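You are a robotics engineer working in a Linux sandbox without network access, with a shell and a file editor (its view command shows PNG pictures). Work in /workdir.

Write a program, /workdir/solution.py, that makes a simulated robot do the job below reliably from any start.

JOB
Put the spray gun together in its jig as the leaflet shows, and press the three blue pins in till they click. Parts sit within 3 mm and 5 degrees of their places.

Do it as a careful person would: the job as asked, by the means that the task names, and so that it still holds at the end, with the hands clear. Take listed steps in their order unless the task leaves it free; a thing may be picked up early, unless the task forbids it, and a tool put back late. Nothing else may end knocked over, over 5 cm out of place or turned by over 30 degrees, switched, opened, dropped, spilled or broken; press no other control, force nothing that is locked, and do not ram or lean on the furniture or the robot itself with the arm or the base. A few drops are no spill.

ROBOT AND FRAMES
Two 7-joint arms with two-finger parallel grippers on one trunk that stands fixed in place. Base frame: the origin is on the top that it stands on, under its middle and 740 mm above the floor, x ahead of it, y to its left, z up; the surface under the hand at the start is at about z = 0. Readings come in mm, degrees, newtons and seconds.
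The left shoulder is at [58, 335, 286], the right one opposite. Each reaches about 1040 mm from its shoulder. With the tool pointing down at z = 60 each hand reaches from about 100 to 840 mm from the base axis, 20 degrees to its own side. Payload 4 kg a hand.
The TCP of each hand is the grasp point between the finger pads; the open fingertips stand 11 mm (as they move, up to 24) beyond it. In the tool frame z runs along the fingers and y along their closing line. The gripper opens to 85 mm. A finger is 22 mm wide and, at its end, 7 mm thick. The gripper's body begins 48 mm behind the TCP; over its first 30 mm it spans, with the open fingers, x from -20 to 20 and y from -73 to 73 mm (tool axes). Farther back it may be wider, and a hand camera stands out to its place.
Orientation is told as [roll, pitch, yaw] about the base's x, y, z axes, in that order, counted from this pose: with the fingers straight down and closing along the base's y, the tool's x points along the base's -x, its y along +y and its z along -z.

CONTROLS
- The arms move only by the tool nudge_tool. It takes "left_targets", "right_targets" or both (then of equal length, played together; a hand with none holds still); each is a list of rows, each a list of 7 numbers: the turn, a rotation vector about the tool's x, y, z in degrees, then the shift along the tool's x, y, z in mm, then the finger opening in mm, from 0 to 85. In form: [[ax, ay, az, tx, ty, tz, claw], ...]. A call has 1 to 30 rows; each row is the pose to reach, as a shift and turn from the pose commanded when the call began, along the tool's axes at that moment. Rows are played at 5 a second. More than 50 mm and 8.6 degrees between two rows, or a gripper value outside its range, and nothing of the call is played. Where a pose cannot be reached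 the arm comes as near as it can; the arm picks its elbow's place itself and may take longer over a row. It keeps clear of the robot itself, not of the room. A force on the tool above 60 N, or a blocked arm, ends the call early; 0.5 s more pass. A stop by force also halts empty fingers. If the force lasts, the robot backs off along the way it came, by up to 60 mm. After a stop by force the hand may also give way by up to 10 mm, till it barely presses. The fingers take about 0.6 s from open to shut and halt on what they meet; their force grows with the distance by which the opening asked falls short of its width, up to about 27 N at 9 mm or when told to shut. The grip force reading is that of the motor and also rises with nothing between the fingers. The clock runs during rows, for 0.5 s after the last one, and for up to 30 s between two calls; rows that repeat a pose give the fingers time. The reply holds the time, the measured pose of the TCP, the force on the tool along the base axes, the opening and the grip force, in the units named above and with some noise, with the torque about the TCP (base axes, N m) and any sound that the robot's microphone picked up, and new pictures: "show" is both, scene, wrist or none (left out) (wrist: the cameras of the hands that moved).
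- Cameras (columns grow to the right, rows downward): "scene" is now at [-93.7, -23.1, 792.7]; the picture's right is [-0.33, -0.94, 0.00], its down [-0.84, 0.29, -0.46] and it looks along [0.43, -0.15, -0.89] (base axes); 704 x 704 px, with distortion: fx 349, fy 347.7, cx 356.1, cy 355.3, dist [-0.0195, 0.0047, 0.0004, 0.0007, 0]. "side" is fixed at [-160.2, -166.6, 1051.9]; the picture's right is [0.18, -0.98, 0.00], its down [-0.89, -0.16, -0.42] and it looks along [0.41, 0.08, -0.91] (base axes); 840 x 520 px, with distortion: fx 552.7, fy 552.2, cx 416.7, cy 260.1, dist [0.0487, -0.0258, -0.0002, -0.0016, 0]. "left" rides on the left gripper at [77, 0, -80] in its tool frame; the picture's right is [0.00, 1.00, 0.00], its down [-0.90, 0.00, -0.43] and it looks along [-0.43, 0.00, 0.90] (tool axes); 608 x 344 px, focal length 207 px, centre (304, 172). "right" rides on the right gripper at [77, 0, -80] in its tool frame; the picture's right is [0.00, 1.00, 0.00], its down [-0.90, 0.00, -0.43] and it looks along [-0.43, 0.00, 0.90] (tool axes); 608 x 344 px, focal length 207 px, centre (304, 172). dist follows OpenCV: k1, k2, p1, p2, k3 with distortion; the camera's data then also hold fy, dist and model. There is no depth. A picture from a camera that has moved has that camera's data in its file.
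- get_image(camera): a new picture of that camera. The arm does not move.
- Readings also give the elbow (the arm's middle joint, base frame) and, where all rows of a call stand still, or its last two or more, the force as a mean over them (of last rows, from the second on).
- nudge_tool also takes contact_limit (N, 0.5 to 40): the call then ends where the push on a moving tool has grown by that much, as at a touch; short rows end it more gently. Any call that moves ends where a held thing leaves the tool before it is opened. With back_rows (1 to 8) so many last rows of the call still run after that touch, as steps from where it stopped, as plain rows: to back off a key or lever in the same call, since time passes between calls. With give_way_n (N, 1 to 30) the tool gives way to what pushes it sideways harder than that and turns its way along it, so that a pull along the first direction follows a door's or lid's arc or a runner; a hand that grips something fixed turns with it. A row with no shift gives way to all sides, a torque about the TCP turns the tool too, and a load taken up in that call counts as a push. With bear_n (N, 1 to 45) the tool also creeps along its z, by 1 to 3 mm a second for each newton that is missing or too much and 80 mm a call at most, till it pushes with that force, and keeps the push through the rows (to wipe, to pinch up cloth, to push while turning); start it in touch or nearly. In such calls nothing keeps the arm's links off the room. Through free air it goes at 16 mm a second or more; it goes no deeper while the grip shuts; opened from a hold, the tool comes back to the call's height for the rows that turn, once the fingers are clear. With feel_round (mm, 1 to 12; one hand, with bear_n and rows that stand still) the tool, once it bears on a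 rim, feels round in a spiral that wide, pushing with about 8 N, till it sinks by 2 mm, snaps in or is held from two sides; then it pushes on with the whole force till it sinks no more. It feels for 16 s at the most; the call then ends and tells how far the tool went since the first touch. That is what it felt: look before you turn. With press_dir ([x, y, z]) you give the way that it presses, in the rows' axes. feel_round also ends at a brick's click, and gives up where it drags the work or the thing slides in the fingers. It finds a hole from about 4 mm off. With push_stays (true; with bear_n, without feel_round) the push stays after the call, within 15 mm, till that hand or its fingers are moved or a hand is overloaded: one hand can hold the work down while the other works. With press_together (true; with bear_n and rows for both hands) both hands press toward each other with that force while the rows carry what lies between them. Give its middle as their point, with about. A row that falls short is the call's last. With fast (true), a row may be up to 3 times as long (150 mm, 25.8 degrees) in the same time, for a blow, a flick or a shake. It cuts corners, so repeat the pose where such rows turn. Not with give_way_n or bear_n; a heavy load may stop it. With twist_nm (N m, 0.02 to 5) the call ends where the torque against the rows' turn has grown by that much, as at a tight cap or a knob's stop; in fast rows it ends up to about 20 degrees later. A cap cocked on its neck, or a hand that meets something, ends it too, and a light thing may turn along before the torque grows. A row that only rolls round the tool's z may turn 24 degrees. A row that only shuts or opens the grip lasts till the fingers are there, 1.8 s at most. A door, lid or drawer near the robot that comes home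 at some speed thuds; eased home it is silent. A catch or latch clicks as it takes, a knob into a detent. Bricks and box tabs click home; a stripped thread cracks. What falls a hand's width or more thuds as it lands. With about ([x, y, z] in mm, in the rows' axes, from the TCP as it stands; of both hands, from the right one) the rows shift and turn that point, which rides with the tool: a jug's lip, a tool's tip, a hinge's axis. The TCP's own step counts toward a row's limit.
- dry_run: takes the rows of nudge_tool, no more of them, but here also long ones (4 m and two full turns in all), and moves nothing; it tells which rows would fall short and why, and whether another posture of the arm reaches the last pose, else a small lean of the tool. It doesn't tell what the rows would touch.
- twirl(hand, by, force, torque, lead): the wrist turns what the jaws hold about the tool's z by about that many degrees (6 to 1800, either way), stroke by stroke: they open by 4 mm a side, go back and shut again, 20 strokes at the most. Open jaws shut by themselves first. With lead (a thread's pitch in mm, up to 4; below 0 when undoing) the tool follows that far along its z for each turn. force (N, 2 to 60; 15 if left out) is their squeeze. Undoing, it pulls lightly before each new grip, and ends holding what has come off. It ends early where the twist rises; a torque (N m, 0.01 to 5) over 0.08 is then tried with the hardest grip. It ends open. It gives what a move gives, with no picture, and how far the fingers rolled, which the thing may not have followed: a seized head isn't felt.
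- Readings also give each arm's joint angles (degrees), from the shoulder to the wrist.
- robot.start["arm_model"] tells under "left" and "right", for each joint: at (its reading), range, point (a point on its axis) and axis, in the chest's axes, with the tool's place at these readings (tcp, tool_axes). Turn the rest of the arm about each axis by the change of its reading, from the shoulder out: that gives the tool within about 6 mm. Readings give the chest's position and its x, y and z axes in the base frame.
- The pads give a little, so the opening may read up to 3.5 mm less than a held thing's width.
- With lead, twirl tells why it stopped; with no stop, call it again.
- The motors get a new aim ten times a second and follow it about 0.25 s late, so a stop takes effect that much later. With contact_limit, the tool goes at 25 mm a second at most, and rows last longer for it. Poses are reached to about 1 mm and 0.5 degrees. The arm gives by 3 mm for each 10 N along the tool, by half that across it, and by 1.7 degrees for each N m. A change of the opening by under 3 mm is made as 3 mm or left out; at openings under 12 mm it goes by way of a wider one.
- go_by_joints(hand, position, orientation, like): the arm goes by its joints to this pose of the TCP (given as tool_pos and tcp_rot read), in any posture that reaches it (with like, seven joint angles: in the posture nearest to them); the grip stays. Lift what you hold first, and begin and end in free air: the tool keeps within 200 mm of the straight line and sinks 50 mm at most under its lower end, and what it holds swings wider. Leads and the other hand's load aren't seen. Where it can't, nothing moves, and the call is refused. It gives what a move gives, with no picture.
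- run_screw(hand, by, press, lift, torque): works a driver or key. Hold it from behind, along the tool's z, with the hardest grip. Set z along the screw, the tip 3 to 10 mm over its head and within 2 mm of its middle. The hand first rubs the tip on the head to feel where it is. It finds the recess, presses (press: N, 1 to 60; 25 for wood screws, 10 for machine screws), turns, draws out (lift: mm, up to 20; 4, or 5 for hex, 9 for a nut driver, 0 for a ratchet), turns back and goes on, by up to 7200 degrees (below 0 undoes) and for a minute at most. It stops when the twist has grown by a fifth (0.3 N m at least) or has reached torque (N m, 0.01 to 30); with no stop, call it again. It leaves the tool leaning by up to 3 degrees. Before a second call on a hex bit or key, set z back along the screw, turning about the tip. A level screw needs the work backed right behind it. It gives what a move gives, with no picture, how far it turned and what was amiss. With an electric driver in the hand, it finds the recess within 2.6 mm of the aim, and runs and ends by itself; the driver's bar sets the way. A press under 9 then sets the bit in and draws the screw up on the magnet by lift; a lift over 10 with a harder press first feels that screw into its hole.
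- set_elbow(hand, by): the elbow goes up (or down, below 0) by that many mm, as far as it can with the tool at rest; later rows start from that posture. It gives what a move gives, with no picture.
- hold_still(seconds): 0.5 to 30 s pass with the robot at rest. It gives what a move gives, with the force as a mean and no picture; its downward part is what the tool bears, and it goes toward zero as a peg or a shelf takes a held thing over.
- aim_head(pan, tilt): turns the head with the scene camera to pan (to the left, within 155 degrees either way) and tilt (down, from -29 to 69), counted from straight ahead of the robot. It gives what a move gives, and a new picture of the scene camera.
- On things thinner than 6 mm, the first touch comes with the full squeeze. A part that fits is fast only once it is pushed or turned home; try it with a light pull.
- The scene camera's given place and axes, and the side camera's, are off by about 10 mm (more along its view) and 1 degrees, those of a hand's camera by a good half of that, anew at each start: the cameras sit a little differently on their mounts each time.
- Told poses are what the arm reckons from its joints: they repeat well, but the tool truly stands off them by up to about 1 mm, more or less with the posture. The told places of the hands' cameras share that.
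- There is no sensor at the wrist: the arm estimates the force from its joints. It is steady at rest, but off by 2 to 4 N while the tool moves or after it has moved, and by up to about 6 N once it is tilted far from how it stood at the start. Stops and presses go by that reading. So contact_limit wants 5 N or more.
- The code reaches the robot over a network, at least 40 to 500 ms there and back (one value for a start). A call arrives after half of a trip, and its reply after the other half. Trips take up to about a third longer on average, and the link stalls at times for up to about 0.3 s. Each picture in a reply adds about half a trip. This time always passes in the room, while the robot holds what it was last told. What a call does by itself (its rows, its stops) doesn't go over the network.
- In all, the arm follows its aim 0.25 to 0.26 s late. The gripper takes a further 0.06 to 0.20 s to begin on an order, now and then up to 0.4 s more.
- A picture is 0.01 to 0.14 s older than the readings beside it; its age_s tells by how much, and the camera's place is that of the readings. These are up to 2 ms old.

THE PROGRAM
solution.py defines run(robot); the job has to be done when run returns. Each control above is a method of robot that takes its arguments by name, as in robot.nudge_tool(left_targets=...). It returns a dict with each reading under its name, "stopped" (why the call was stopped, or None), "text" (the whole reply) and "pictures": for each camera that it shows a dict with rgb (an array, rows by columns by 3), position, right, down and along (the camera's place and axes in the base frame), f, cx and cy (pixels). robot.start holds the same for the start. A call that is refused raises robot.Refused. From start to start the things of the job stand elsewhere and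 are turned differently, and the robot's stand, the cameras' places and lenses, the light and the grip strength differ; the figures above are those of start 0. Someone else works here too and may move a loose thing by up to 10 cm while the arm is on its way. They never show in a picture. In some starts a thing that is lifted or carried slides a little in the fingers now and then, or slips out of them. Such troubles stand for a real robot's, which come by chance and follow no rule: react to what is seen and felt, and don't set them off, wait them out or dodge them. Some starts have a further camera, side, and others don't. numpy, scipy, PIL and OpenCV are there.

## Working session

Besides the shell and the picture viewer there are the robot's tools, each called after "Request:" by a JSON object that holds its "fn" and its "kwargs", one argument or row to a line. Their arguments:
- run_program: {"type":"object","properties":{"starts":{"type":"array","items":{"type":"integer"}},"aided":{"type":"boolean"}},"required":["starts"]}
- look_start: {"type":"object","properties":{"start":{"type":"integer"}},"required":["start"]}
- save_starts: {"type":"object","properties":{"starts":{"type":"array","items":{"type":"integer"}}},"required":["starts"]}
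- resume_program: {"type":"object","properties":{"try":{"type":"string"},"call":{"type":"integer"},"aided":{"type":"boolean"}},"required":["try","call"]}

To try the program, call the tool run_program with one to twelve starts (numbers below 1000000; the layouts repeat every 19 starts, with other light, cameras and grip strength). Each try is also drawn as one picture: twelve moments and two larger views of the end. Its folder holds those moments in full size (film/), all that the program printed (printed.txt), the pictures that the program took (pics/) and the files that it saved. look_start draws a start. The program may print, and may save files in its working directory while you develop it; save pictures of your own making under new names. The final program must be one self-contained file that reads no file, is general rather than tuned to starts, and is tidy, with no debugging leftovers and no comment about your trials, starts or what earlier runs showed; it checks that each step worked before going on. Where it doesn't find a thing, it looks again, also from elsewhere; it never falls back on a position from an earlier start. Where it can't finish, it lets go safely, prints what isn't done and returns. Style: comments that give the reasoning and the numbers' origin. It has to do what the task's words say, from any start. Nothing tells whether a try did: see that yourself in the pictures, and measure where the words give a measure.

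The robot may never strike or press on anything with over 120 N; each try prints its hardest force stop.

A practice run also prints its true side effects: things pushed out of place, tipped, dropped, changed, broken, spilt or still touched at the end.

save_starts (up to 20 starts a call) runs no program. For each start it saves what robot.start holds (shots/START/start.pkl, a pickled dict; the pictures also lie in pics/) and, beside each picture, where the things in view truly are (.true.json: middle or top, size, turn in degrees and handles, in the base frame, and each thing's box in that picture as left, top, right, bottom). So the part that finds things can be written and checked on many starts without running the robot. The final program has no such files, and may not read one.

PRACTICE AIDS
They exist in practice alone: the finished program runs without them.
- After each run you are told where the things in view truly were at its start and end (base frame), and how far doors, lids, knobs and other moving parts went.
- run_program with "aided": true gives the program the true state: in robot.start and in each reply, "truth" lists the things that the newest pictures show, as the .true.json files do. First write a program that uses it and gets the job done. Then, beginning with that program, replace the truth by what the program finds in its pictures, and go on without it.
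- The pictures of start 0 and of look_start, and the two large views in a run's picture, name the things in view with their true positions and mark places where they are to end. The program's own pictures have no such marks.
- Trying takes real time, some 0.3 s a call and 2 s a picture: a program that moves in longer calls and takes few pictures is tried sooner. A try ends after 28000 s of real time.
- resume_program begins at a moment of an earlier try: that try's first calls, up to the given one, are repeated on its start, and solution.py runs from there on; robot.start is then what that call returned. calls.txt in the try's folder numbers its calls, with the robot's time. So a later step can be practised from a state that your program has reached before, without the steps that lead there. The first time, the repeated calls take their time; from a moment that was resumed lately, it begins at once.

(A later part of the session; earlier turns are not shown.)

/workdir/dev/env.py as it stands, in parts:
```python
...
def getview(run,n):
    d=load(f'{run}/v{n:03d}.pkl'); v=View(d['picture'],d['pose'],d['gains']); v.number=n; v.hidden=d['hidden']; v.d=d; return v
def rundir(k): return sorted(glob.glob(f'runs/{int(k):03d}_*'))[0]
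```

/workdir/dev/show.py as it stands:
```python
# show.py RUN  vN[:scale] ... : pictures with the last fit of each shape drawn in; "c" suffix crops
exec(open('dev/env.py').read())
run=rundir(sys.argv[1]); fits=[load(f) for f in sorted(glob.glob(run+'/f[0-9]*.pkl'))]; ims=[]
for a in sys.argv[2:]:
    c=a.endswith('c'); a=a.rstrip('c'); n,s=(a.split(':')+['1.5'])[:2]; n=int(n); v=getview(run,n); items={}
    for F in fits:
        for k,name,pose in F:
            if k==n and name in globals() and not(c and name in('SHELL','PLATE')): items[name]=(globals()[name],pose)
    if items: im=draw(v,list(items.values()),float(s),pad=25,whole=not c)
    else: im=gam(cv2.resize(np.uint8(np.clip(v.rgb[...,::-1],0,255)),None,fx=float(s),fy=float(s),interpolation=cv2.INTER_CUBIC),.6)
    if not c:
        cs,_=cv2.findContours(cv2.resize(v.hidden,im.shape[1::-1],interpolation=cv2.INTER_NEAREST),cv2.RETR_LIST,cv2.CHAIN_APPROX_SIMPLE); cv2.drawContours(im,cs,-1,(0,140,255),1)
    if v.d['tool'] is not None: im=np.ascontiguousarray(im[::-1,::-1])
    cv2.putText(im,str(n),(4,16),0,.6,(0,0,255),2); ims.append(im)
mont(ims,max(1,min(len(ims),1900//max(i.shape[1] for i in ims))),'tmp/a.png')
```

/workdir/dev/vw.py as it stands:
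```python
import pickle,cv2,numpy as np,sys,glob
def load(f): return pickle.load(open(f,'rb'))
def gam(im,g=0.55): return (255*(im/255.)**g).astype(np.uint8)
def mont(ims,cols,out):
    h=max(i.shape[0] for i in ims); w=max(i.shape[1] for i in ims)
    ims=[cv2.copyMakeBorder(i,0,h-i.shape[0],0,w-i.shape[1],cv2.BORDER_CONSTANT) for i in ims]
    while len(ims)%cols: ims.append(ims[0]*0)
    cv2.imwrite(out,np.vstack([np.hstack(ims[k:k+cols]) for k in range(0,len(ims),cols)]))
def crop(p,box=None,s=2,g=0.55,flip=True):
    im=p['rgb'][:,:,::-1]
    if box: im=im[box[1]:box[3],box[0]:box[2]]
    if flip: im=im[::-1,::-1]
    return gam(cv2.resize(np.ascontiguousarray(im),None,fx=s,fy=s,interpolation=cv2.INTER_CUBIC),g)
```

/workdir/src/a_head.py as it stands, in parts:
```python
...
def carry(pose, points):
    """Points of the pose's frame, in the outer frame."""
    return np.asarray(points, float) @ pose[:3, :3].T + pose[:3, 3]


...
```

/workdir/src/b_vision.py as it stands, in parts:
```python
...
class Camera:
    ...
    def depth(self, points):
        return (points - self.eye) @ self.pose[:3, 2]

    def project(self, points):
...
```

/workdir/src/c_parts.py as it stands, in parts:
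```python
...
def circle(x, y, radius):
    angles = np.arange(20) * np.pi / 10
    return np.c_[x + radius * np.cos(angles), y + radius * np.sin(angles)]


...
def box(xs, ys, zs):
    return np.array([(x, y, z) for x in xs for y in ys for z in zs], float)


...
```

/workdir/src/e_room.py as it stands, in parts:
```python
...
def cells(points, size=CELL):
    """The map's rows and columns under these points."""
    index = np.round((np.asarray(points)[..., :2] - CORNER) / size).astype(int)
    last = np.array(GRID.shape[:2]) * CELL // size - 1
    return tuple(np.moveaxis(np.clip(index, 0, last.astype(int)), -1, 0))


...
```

```bash
cd /workdir && ls runs; grep -v TRUTH runs/008_start1/printed.txt | cut -c1-190 | head -75; grep options runs/008_start0/printed.txt; sed -i "s/^def rundir.*/def rundir(k):\n    k=str(k).split('_'); return sorted(glob.glob(f'runs\/{int(k[0]):03d}_start'+(k[1] if len(k)>1 else '*')))[0]/" dev/env.py; python3 dev/show.py 8_0 59 65:3c 65:2
```

```text
002_start0
003_start0
004_start0
005_start0
006_start0
007_start0
008_start0
008_start1
  fit v2 ['SHELL'] [ 1.2  -5.15  6.52 -0.01] [130] [0.94]
jig (367.56,-180.11,-0.01|[  0.    0.  -89.5])
  #3 17s l go_by (173.1,639.7,339.7|-20.1,[ 0.2 -0.1]) gap 85.0/0 like-dev 8 q[-136, 18, -85, 96, 18, 82, -111] 
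  #4 20s r go_by (396.8,-196.8,154.5|-30.1,[ 0. 25.]) gap 85.0/0 like-dev 1 q[-14, 37, -35, 99, 2, 67, 131] 
  fit v5 ['SHELL'] [  2.87 -10.05   7.47  -0.03] [337] [0.59]
  #6 24s r go_by (365.2,-161.6,95.1|90.3,[ 0.1 25. ]) gap 85.0/0 like-dev 3 q[2, 68, -80, 107, 64, 99, 166] 
  #8 35s r go_by (376.5,-189.0,90.7|209.9,[ 0.  -5.1]) gap 85.0/0 like-dev 1 q[10, 30, -20, 117, 15, 41, -9] 
  #10 40s r go_by (366.0,-229.4,114.8|269.9,[-0.1 25. ]) gap 85.0/0 like-dev 2 q[-46, 36, -56, 128, 9, 28, 78] 
  fit v5 ['SHELL', 'PLATE', 'SHELL'] [-2.31  0.7  -4.27 -0.07  0.2   0.42  2.12 -0.66 -1.28  0.22  0.13  0.05  0.05 -0.05 -0.29  0.   -0.01 -0.02 -0.05 -0.    0.02 -0.01  0.    0.04 -0.09 -0
mount (-2.31,0.70,-4.27|[-0.1  0.2  0.4]) jig (364.96,-197.79,0.00|[  0.    0.  -89.8])
===== safety catch 54
  options (209.29,48.96,0.00|[  0.   0. -64.]) 43.0 ['rD1:6.7', 'rD0:10.7', 'lD1:12.8', 'lD0:14.1', 'lD2:18.5', 'rF10:21.0'] 0.2s
  #12 49s r go_by (233.7,30.3,73.6|-60.0,[-0.  24.8]) gap 85.0/0 like-dev 1 q[13, 42, -47, 124, 22, 16, 50] 
  fit v13 ['CATCH'] [-0.88 -0.9   0.03 -3.4 ] [61] [0.98]
  fit v13 ['CATCH'] [-1.59  1.77 -0.   -4.31] [68] [0.22]
  options (209.07,53.75,0.03|[  0.    0.  -67.4]) 0 ['rD1:2.0', 'rD0:3.3', 'lD0:6.7', 'lD2:7.7', 'lD1:8.0', 'rF3:14.3'] 0.2s
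  #14 55s r go_by (232.3,69.0,80.6|32.7,[ 0.1 10.1]) gap 85.0/0 like-dev 2 q[43, 44, -32, 97, 19, 54, 131] 
  fit v15 ['CATCH'] [ 0.31  0.45 -0.01 -0.08] [61] [0.97]
  #16 60s r nudge (229.9,67.6,36.0|32.7,[ 0.1 10.1]) gap 19.1/0 F[-0.1, 0.1, 0.1] 
  #17 62s r nudge (230.0,67.7,36.4|32.7,[ 0.1 10.1]) gap 9.0/34 F[-0.5, 0.2, 1.0] 
  #18 64s r nudge (230.0,67.2,83.8|32.7,[ 0.1 10.1]) gap 9.0/33 F[-1.0, 0.0, 0.2] 
  #19 66s r go_by (275.7,-102.0,84.2|19.8,[ 0. 10.]) gap 9.0/34 like-dev 2 q[15, 34, -38, 119, 22, 44, 132] 
  #20 68s r go_by (309.8,-228.8,84.0|10.3,[ 0. 10.]) gap 9.0/34 like-dev 1 q[-10, 31, -40, 126, 26, 41, 142] 
  fit v21 ['CATCH'] [ 0.45  0.05  0.28 -0.73  0.64  0.19] [53] [0.92]
  fit v21 ['SHELL'] [-0.36 -0.75  0.04  0.33] [166] [0.95]
  #22 73s r nudge (310.0,-228.4,46.8|10.2,[-0.5  9.6]) gap 9.0/34 F[0.1, 1.2, 0.9] 
  #23 74s r nudge (309.9,-228.4,46.8|10.7,[-0.5  9.6]) gap 14.8/0 F[-0.8, 0.6, 0.5] 
  #24 77s r nudge (312.4,-227.2,91.2|10.7,[-0.5  9.4]) gap 84.6/0 F[-2.0, -0.4, -0.9] 
  fit v25 ['SHELL'] [ 0.37 -0.2  -0.13  0.51] [351] [0.91]
  fit v25 ['CATCH'] [ 0.86 -0.01 -0.01  0.22] [61] [1.]
safety catch sits (0.05,0.88,-0.01|[0.  0.  0.2]) 1.0
===== trigger 108
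  options (400.40,30.88,0.00|[  0.   0. -88.]) 43.0 ['rF45:32.9', 'rF39:32.9', 'lF45:37.9', 'lF39:37.9', 'rD0:inf', 'rD1:inf'] 0.1s
  #26 81s r go_by (377.3,13.2,126.8|-30.2,[-0.1 25.1]) gap 84.6/0 like-dev 1 q[16, 44, -28, 89, -5, 61, 114] 
  fit v27 ['TRIGGER'] [ 0.26 -0.69  0.05 -0.39] [133] [0.98]
  options (401.45,31.00,0.05|[  0.    0.  -88.4]) 0 ['rD3:5.7', 'rD1:8.9', 'rD0:9.0', 'rD2:10.0', 'lD4:10.1', 'rD5:10.7'] 0.3s
  #28 90s r go_by (351.6,33.2,73.6|184.0,[-0.2  0.1]) gap 84.6/0 like-dev 1 q[71, 40, 30, 102, -28, 45, -23] 
  fit v29 ['TRIGGER'] [-0.29 -0.33  0.03 -0.04] [175] [0.97]
  #30 96s r nudge (351.1,32.8,27.8|184.0,[-0.2  0.1]) gap 24.6/0 F[-0.9, -0.1, 0.9] 
  #31 97s r nudge (350.9,32.9,27.5|184.0,[-0.2  0.1]) gap 12.1/34 F[-1.0, -0.2, 0.9] 
  #32 99s r nudge (351.0,32.4,76.2|184.0,[-0.2  0.1]) gap 12.1/34 F[-0.6, 0.9, -1.8] 
  #33 101s r go_by (356.0,-195.6,125.8|182.2,[ 0.1 -0.2]) gap 12.1/33 like-dev 1 q[45, 20, 26, 124, -13, 39, -7] 
  #34 103s r go_by (356.6,-195.0,75.4|182.3,[-0.1  0.1]) gap 12.1/34 like-dev 1 q[40, 26, 21, 128, -20, 28, -2] 
  fit v35 ['TRIGGER'] [ 0.73  0.09 -0.28 -0.99 -0.1   0.  ] [106] [0.95]
  fit v35 ['SHELL'] [-0.23  0.71 -0.02  0.62] [379] [0.88]
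  #36 108s r nudge (356.3,-195.6,37.6|182.3,[-1.1  0.2]) gap 12.1/34 F[1.0, 0.9, -1.3] 
  #37 109s r nudge (356.3,-195.7,37.6|182.3,[-1.1  0.2]) gap 17.9/0 F[0.9, 0.9, -1.4] 
  #38 112s r nudge (355.8,-195.7,82.3|182.3,[-0.7  0.3]) gap 84.6/0 F[-1.7, 0.2, -1.7] 
  fit v39 ['SHELL'] [-0.15  0.26  0.19  0.46] [414] [0.87]
  fit v39 ['TRIGGER'] [-0.44  0.   -0.02 -0.35] [174] [0.99]
trigger sits (0.32,-0.44,-0.02|[ 0.   0.  -0.3]) 0.9885057471264368
===== spring 158
  options (381.83,120.84,25.50|[ 0.  0. 88.]) 43.0 ['rD0:inf', 'rD1:inf', 'lD0:inf', 'lD1:inf'] 0.0s
  #40 120s r go_by (344.7,13.2,73.9|202.3,[-0.1 28.5]) gap 84.6/0 like-dev 1 q[48, 34, -20, 129, 99, 29, -134] 
  #41 122s r go_by (340.2,96.6,70.3|210.2,[ 0.  40.1]) gap 84.6/0 like-dev 4 q[58, 41, -19, 126, 117, 41, -151] 
  fit v42 ['BLOCK'] [-0.58 -0.88  0.25] [177] [1.]
  coil v42 (472.36,12.92,5.50|[ 0.   0.  87.8]) 0.31
  fit v42 ['BLOCK'] [-0. -0.  0.] [177] [1.]
  coil v42 (406.22,120.73,25.50|[ 0.   0.  89.1]) 0.69
  fit v42 ['BLOCK'] [ 0.  0. -0.] [177] [1.]
  options (406.30,120.76,25.50|[ 0.   0.  88.2]) 0 ['rD0:3.2', 'rD1:3.2', 'lD0:8.7', 'lD1:8.7'] 0.1s
  #43 134s r go_by (406.5,120.9,91.9|268.2,[-0.1 -0.1]) gap 84.6/0 like-dev 1 q[33, 53, -39, 76, 34, 63, 12] 
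  coil v44 (406.30,120.76,25.50|[ 0.   0.  88.2]) 0.0
  fit v44 ['BLOCK'] [-2.45  0.02 -0.08] [168] [0.78]
  fit v44 ['BLOCK'] [ 2.3  -1.74 -3.82] [168] [0.78]
  coil v44 (430.39,-27.98,5.50|[  -0.   -0. -171.]) 0.36
  fit v44 ['BLOCK'] [-0.   -0.   -0.01] [168] [0.78]
  coil v44 (404.77,90.11,25.50|[ -0.   -0.  -92.9]) 0.7
  fit v44 ['BLOCK'] [ 0. -0. -0.] [168] [0.78]
MISHAP the spring has been moved
taken
  #45 137s r nudge (406.4,120.5,137.3|268.2,[0. 0.]) gap 84.6/0 F[-0.8, 0.7, -1.2] 
  options (404.77,90.11,25.50|[ -0.   -0.  -92.9]) 43.0 ['rD0:0.8', 'rD1:0.8', 'lD0:6.5', 'lD1:6.5'] 0.1s
  #46 141s r go_by (405.3,55.5,82.4|-89.9,[-0.1 24.9]) gap 84.6/0 like-dev 2 q[15, 42, -32, 108, 2, 19, 52] 
  fit v47 ['BLOCK'] [-0.04  1.45  0.12] [179] [0.87]
  options (170.38,-130.20,0.00|[  0.   0. 104.]) 43.0 ['rD0:inf', 'rD1:inf', 'lD0:inf', 'lD1:inf', 'lD2:inf', 'rF3:inf'] 0.1s
  options (171.97,-131.10,0.03|[  0.   0. 102.]) 0 ['lD0:6.6', 'lD2:7.7', 'lD1:8.1', 'rF5:18.0', 'rF9:18.1', 'rF7:18.1'] 0.1s
  options (271.12,234.60,0.00|[ 0.  0. 88.]) 43.0 ['lD1:6.8', 'rD0:8.3', 'lD4:8.8', 'lD0:9.0', 'lD3:9.2', 'rD3:10.3'] 0.2s
  options (268.40,223.91,0.01|[ 0.   0.  87.7]) 0 ['lD1:3.0', 'rD0:4.3', 'lD0:4.9', 'lD4:5.0', 'lD3:5.4', 'rD2:6.2'] 0.3s
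  options (492.24,142.82,25.50|[ -0.  -0. -96.]) 43.0 ['rD0:inf', 'rD1:inf', 'lD0:inf', 'lD1:inf'] 0.1s
  options (506.45,131.47,25.50|[ 0.  0. 85.]) 0 ['lD0:3.9', 'lD1:3.9', 'rD0:6.9', 'rD1:6.9'] 0.1s
```

View /workdir/tmp/a.png

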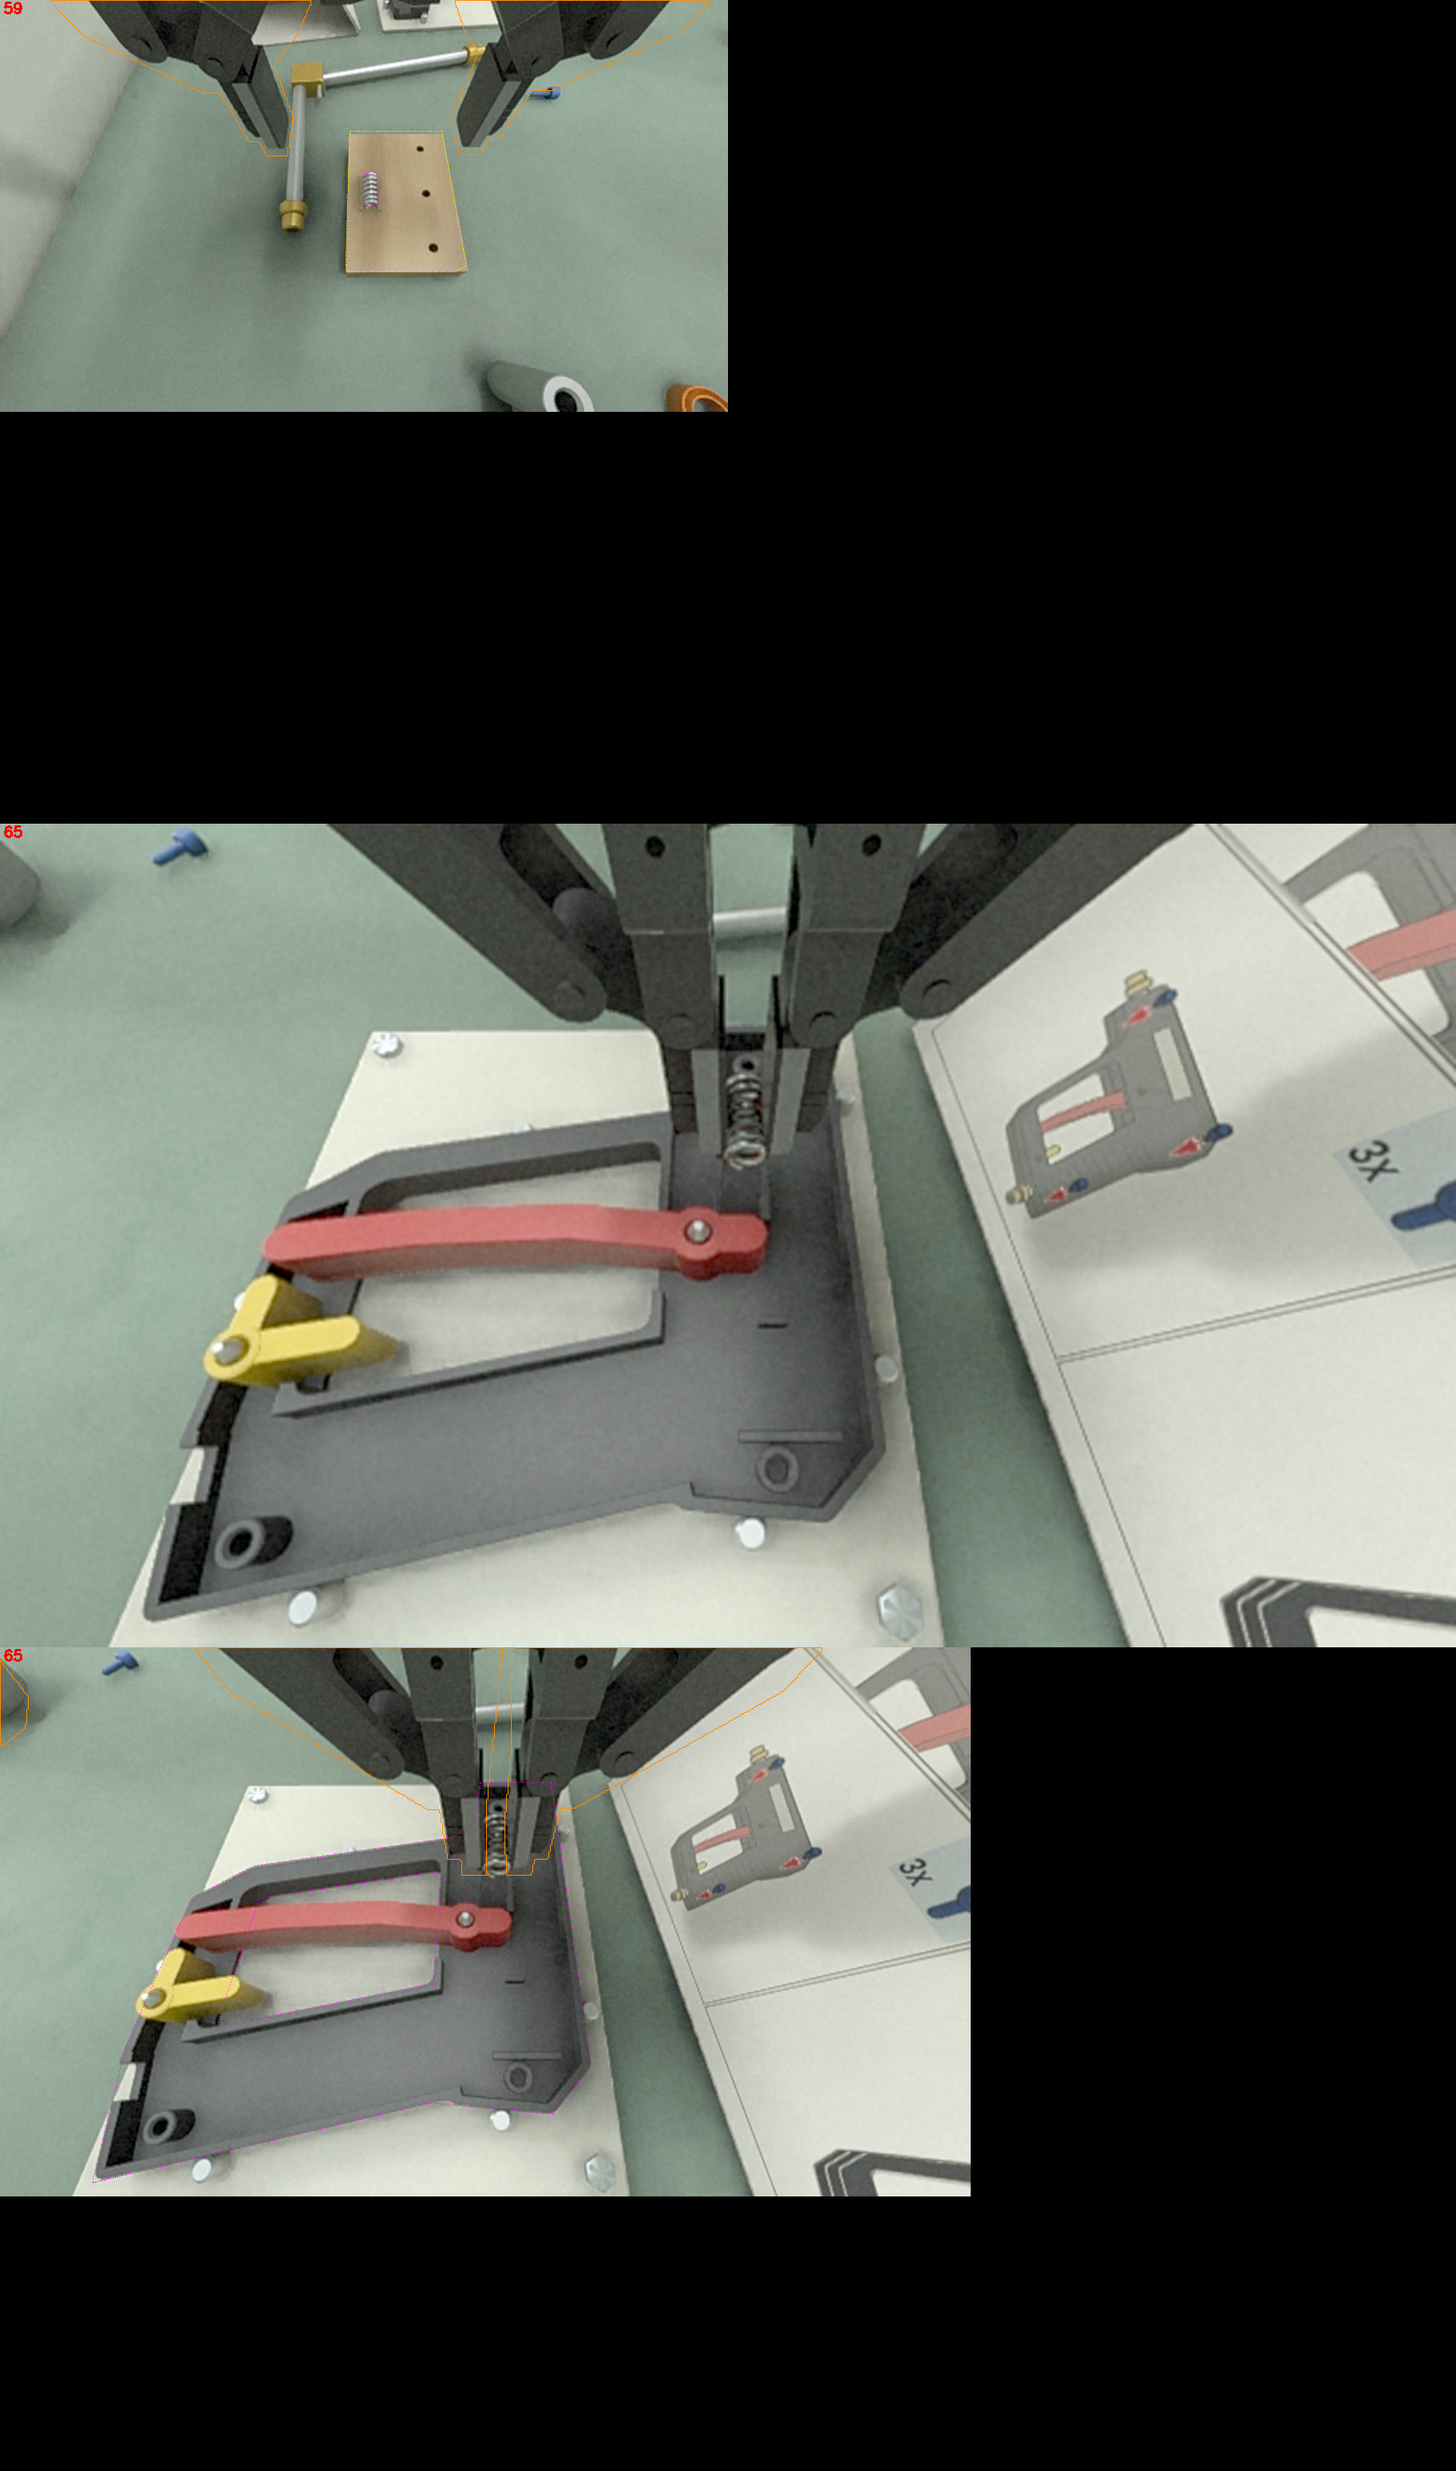

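```bash
cd /workdir && cat > dev/t_pock.py <<'EOF'
exec(open('dev/env.py').read())
ims=[]
def wire(v,jig,boxes,c,s=9,r=26):
    p=v.project(carry(jig,c)); lo=np.maximum(p-r*207/v.depth(carry(jig,c)),0).astype(int); hi=(p+r*207/v.depth(carry(jig,c))).astype(int)
    s=460/(hi-lo)[0]
    im=gam(cv2.resize(np.uint8(np.clip(v.rgb[lo[1]:hi[1],lo[0]:hi[0],::-1]*1.8,0,255)),None,fx=s,fy=s,interpolation=cv2.INTER_CUBIC),.8)
    for B,col in boxes:
        for u in (v.project(carry(jig,B))-lo+.5)*s-.5: cv2.circle(im,(int(u[0]),int(u[1])),2,col,-1)
    return im
for run,ns in (('7',(7,9,11,21,23,37,55)),('8_1',(9,25,39))):
    R=rundir(run); fits=[load(f) for f in sorted(glob.glob(R+'/f[0-9]*.pkl'))]
    for n in ns:
        v=getview(R,n); jig=[p for F in fits for k,nm,p in F if k==n and nm=='SHELL'][-1]
        ims.append(wire(v,jig,[(box((-34.5,-10),(48.7,61.5),(10,)),(0,255,0)),(box((-34.5,-10),(48.7,61.5),(15,)),(0,255,255)),(box((-34.5,-10),(48.7,61.5),(20,)),(0,0,255))],np.array([-20,55,13.])))
mont(ims,4,'tmp/a.png')
EOF
python3 dev/t_pock.py
```

```text
(no output)
```

View /workdir/tmp/a.png

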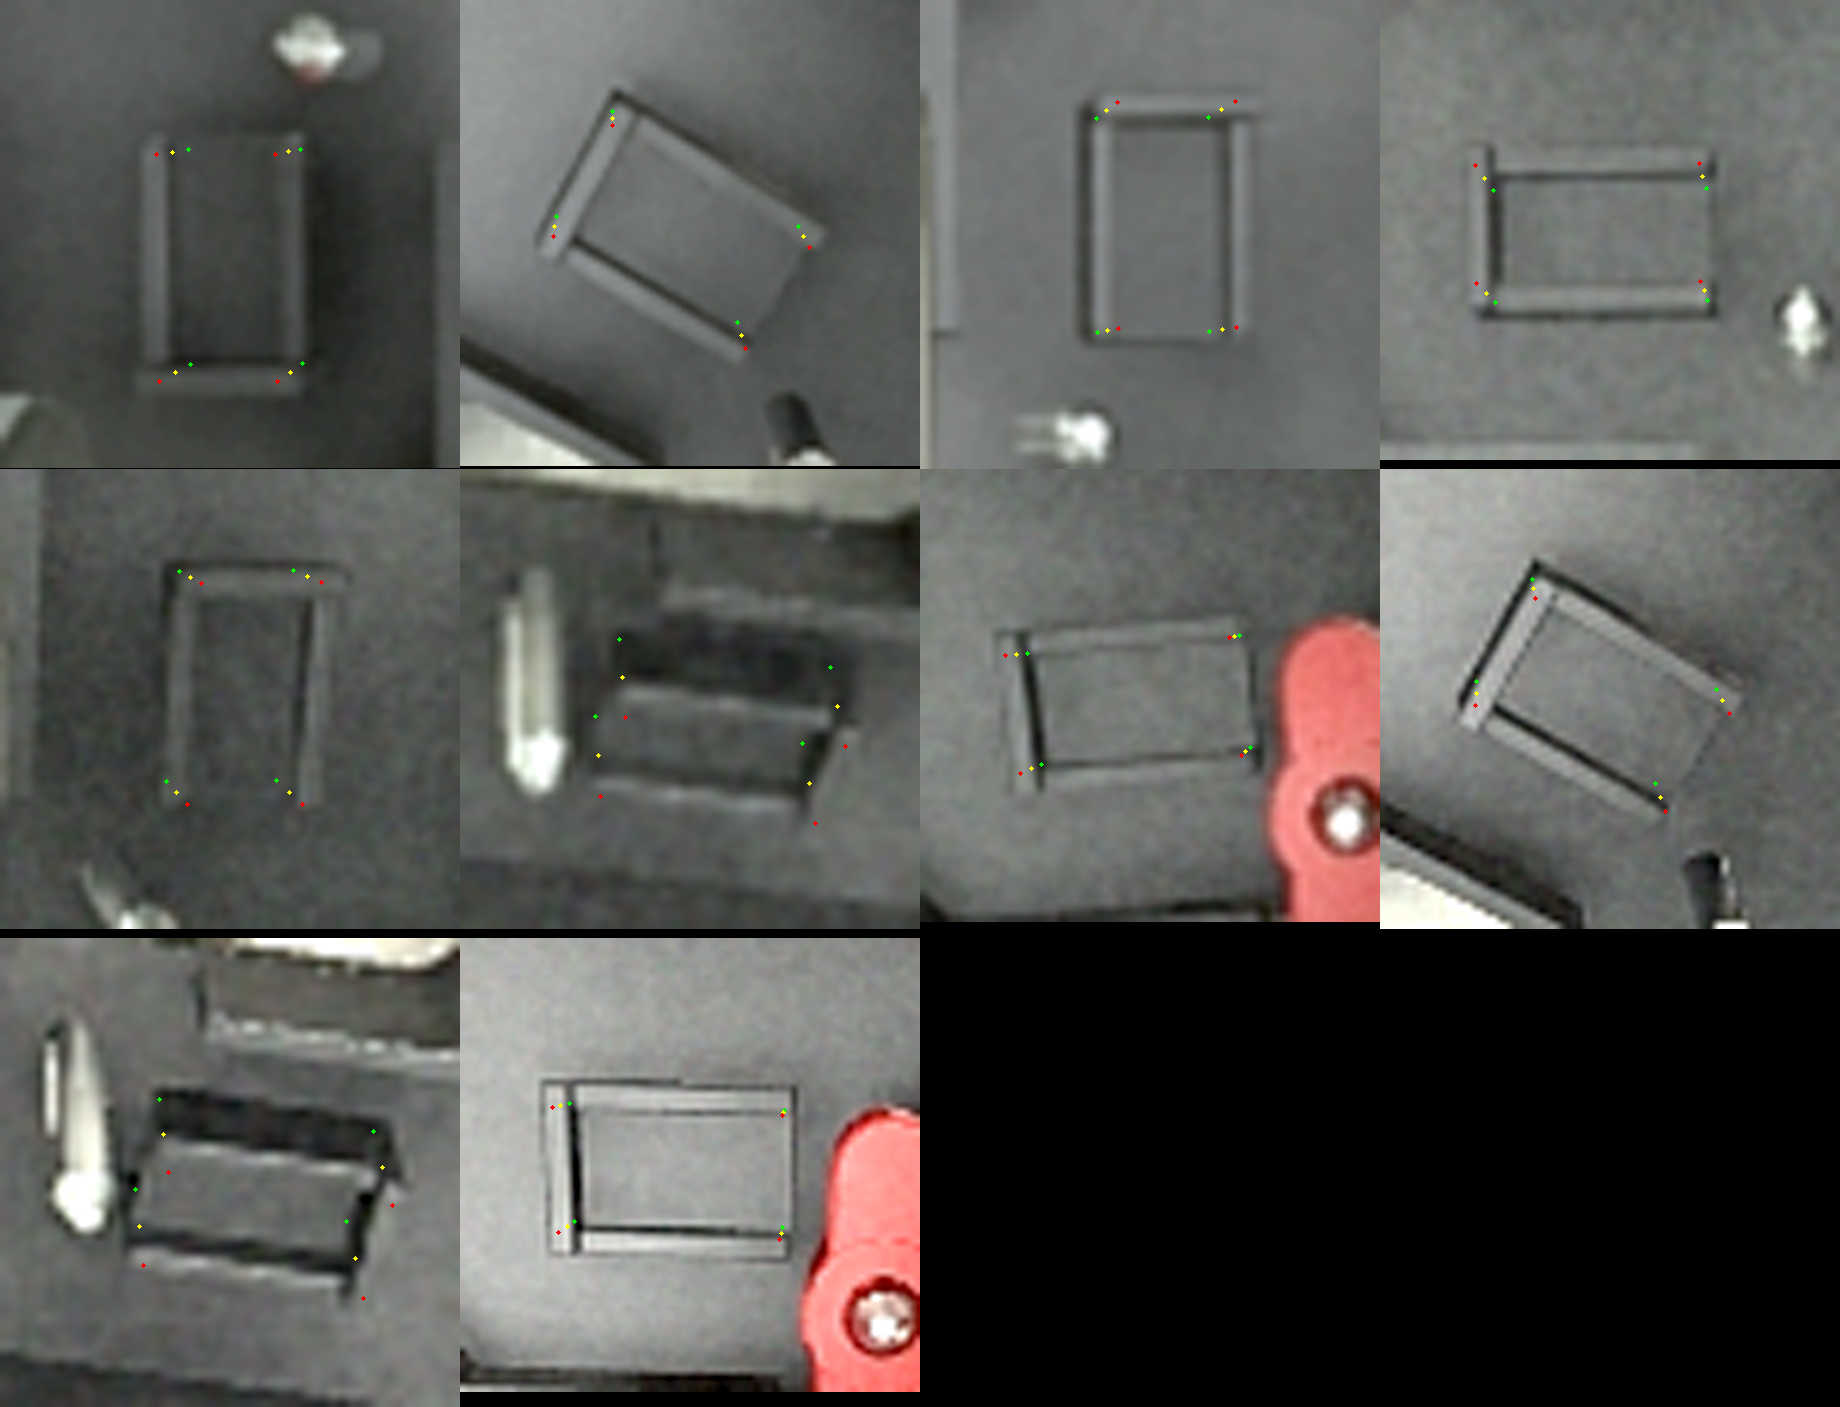

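```bash
cd /workdir && cat >> dev/env.py <<'EOF'
import gzip,pickle
def gett(run,n): return pickle.load(gzip.open(f'{run}/t{n:03d}.pkl.gz'))
def mapim(h,s=1):
    im=cv2.applyColorMap(np.uint8(np.clip(np.sqrt(np.float32(h)/300)*255,0,255)),cv2.COLORMAP_TURBO); im[h==0]=(40,40,40)
    im=np.ascontiguousarray(im[::-1,::-1])
    for x in range(0,1000,200):
        for y in range(-800,801,200):
            r,c=cells(np.array([x,y,0.])); cv2.drawMarker(im,(int(859-c),int(659-r)),(255,255,255),cv2.MARKER_CROSS,5 if x or y else 15)
    return im[100:620]
EOF
python3 -c "
exec(open('dev/env.py').read())
print(sorted(glob.glob(rundir('8_0')+'/t*')))
mont([mapim(gett(rundir(r),n)['heights']) for r,n in (('8_0',2),('8_0',11),('8_0',55),('8_1',25))],2,'tmp/a.png')"
```

```text
['runs/008_start0/t002.pkl.gz', 'runs/008_start0/t003.pkl.gz', 'runs/008_start0/t005.pkl.gz', 'runs/008_start0/t007.pkl.gz', 'runs/008_start0/t009.pkl.gz', 'runs/008_start0/t011.pkl.gz', 'runs/008_start0/t013.pkl.gz', 'runs/008_start0/t015.pkl.gz', 'runs/008_start0/t018.pkl.gz', 'runs/008_start0/t021.pkl.gz', 'runs/008_start0/t023.pkl.gz', 'runs/008_start0/t025.pkl.gz', 'runs/008_start0/t030.pkl.gz', 'runs/008_start0/t037.pkl.gz', 'runs/008_start0/t039.pkl.gz', 'runs/008_start0/t044.pkl.gz', 'runs/008_start0/t055.pkl.gz', 'runs/008_start0/t057.pkl.gz', 'runs/008_start0/t062.pkl.gz']
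```

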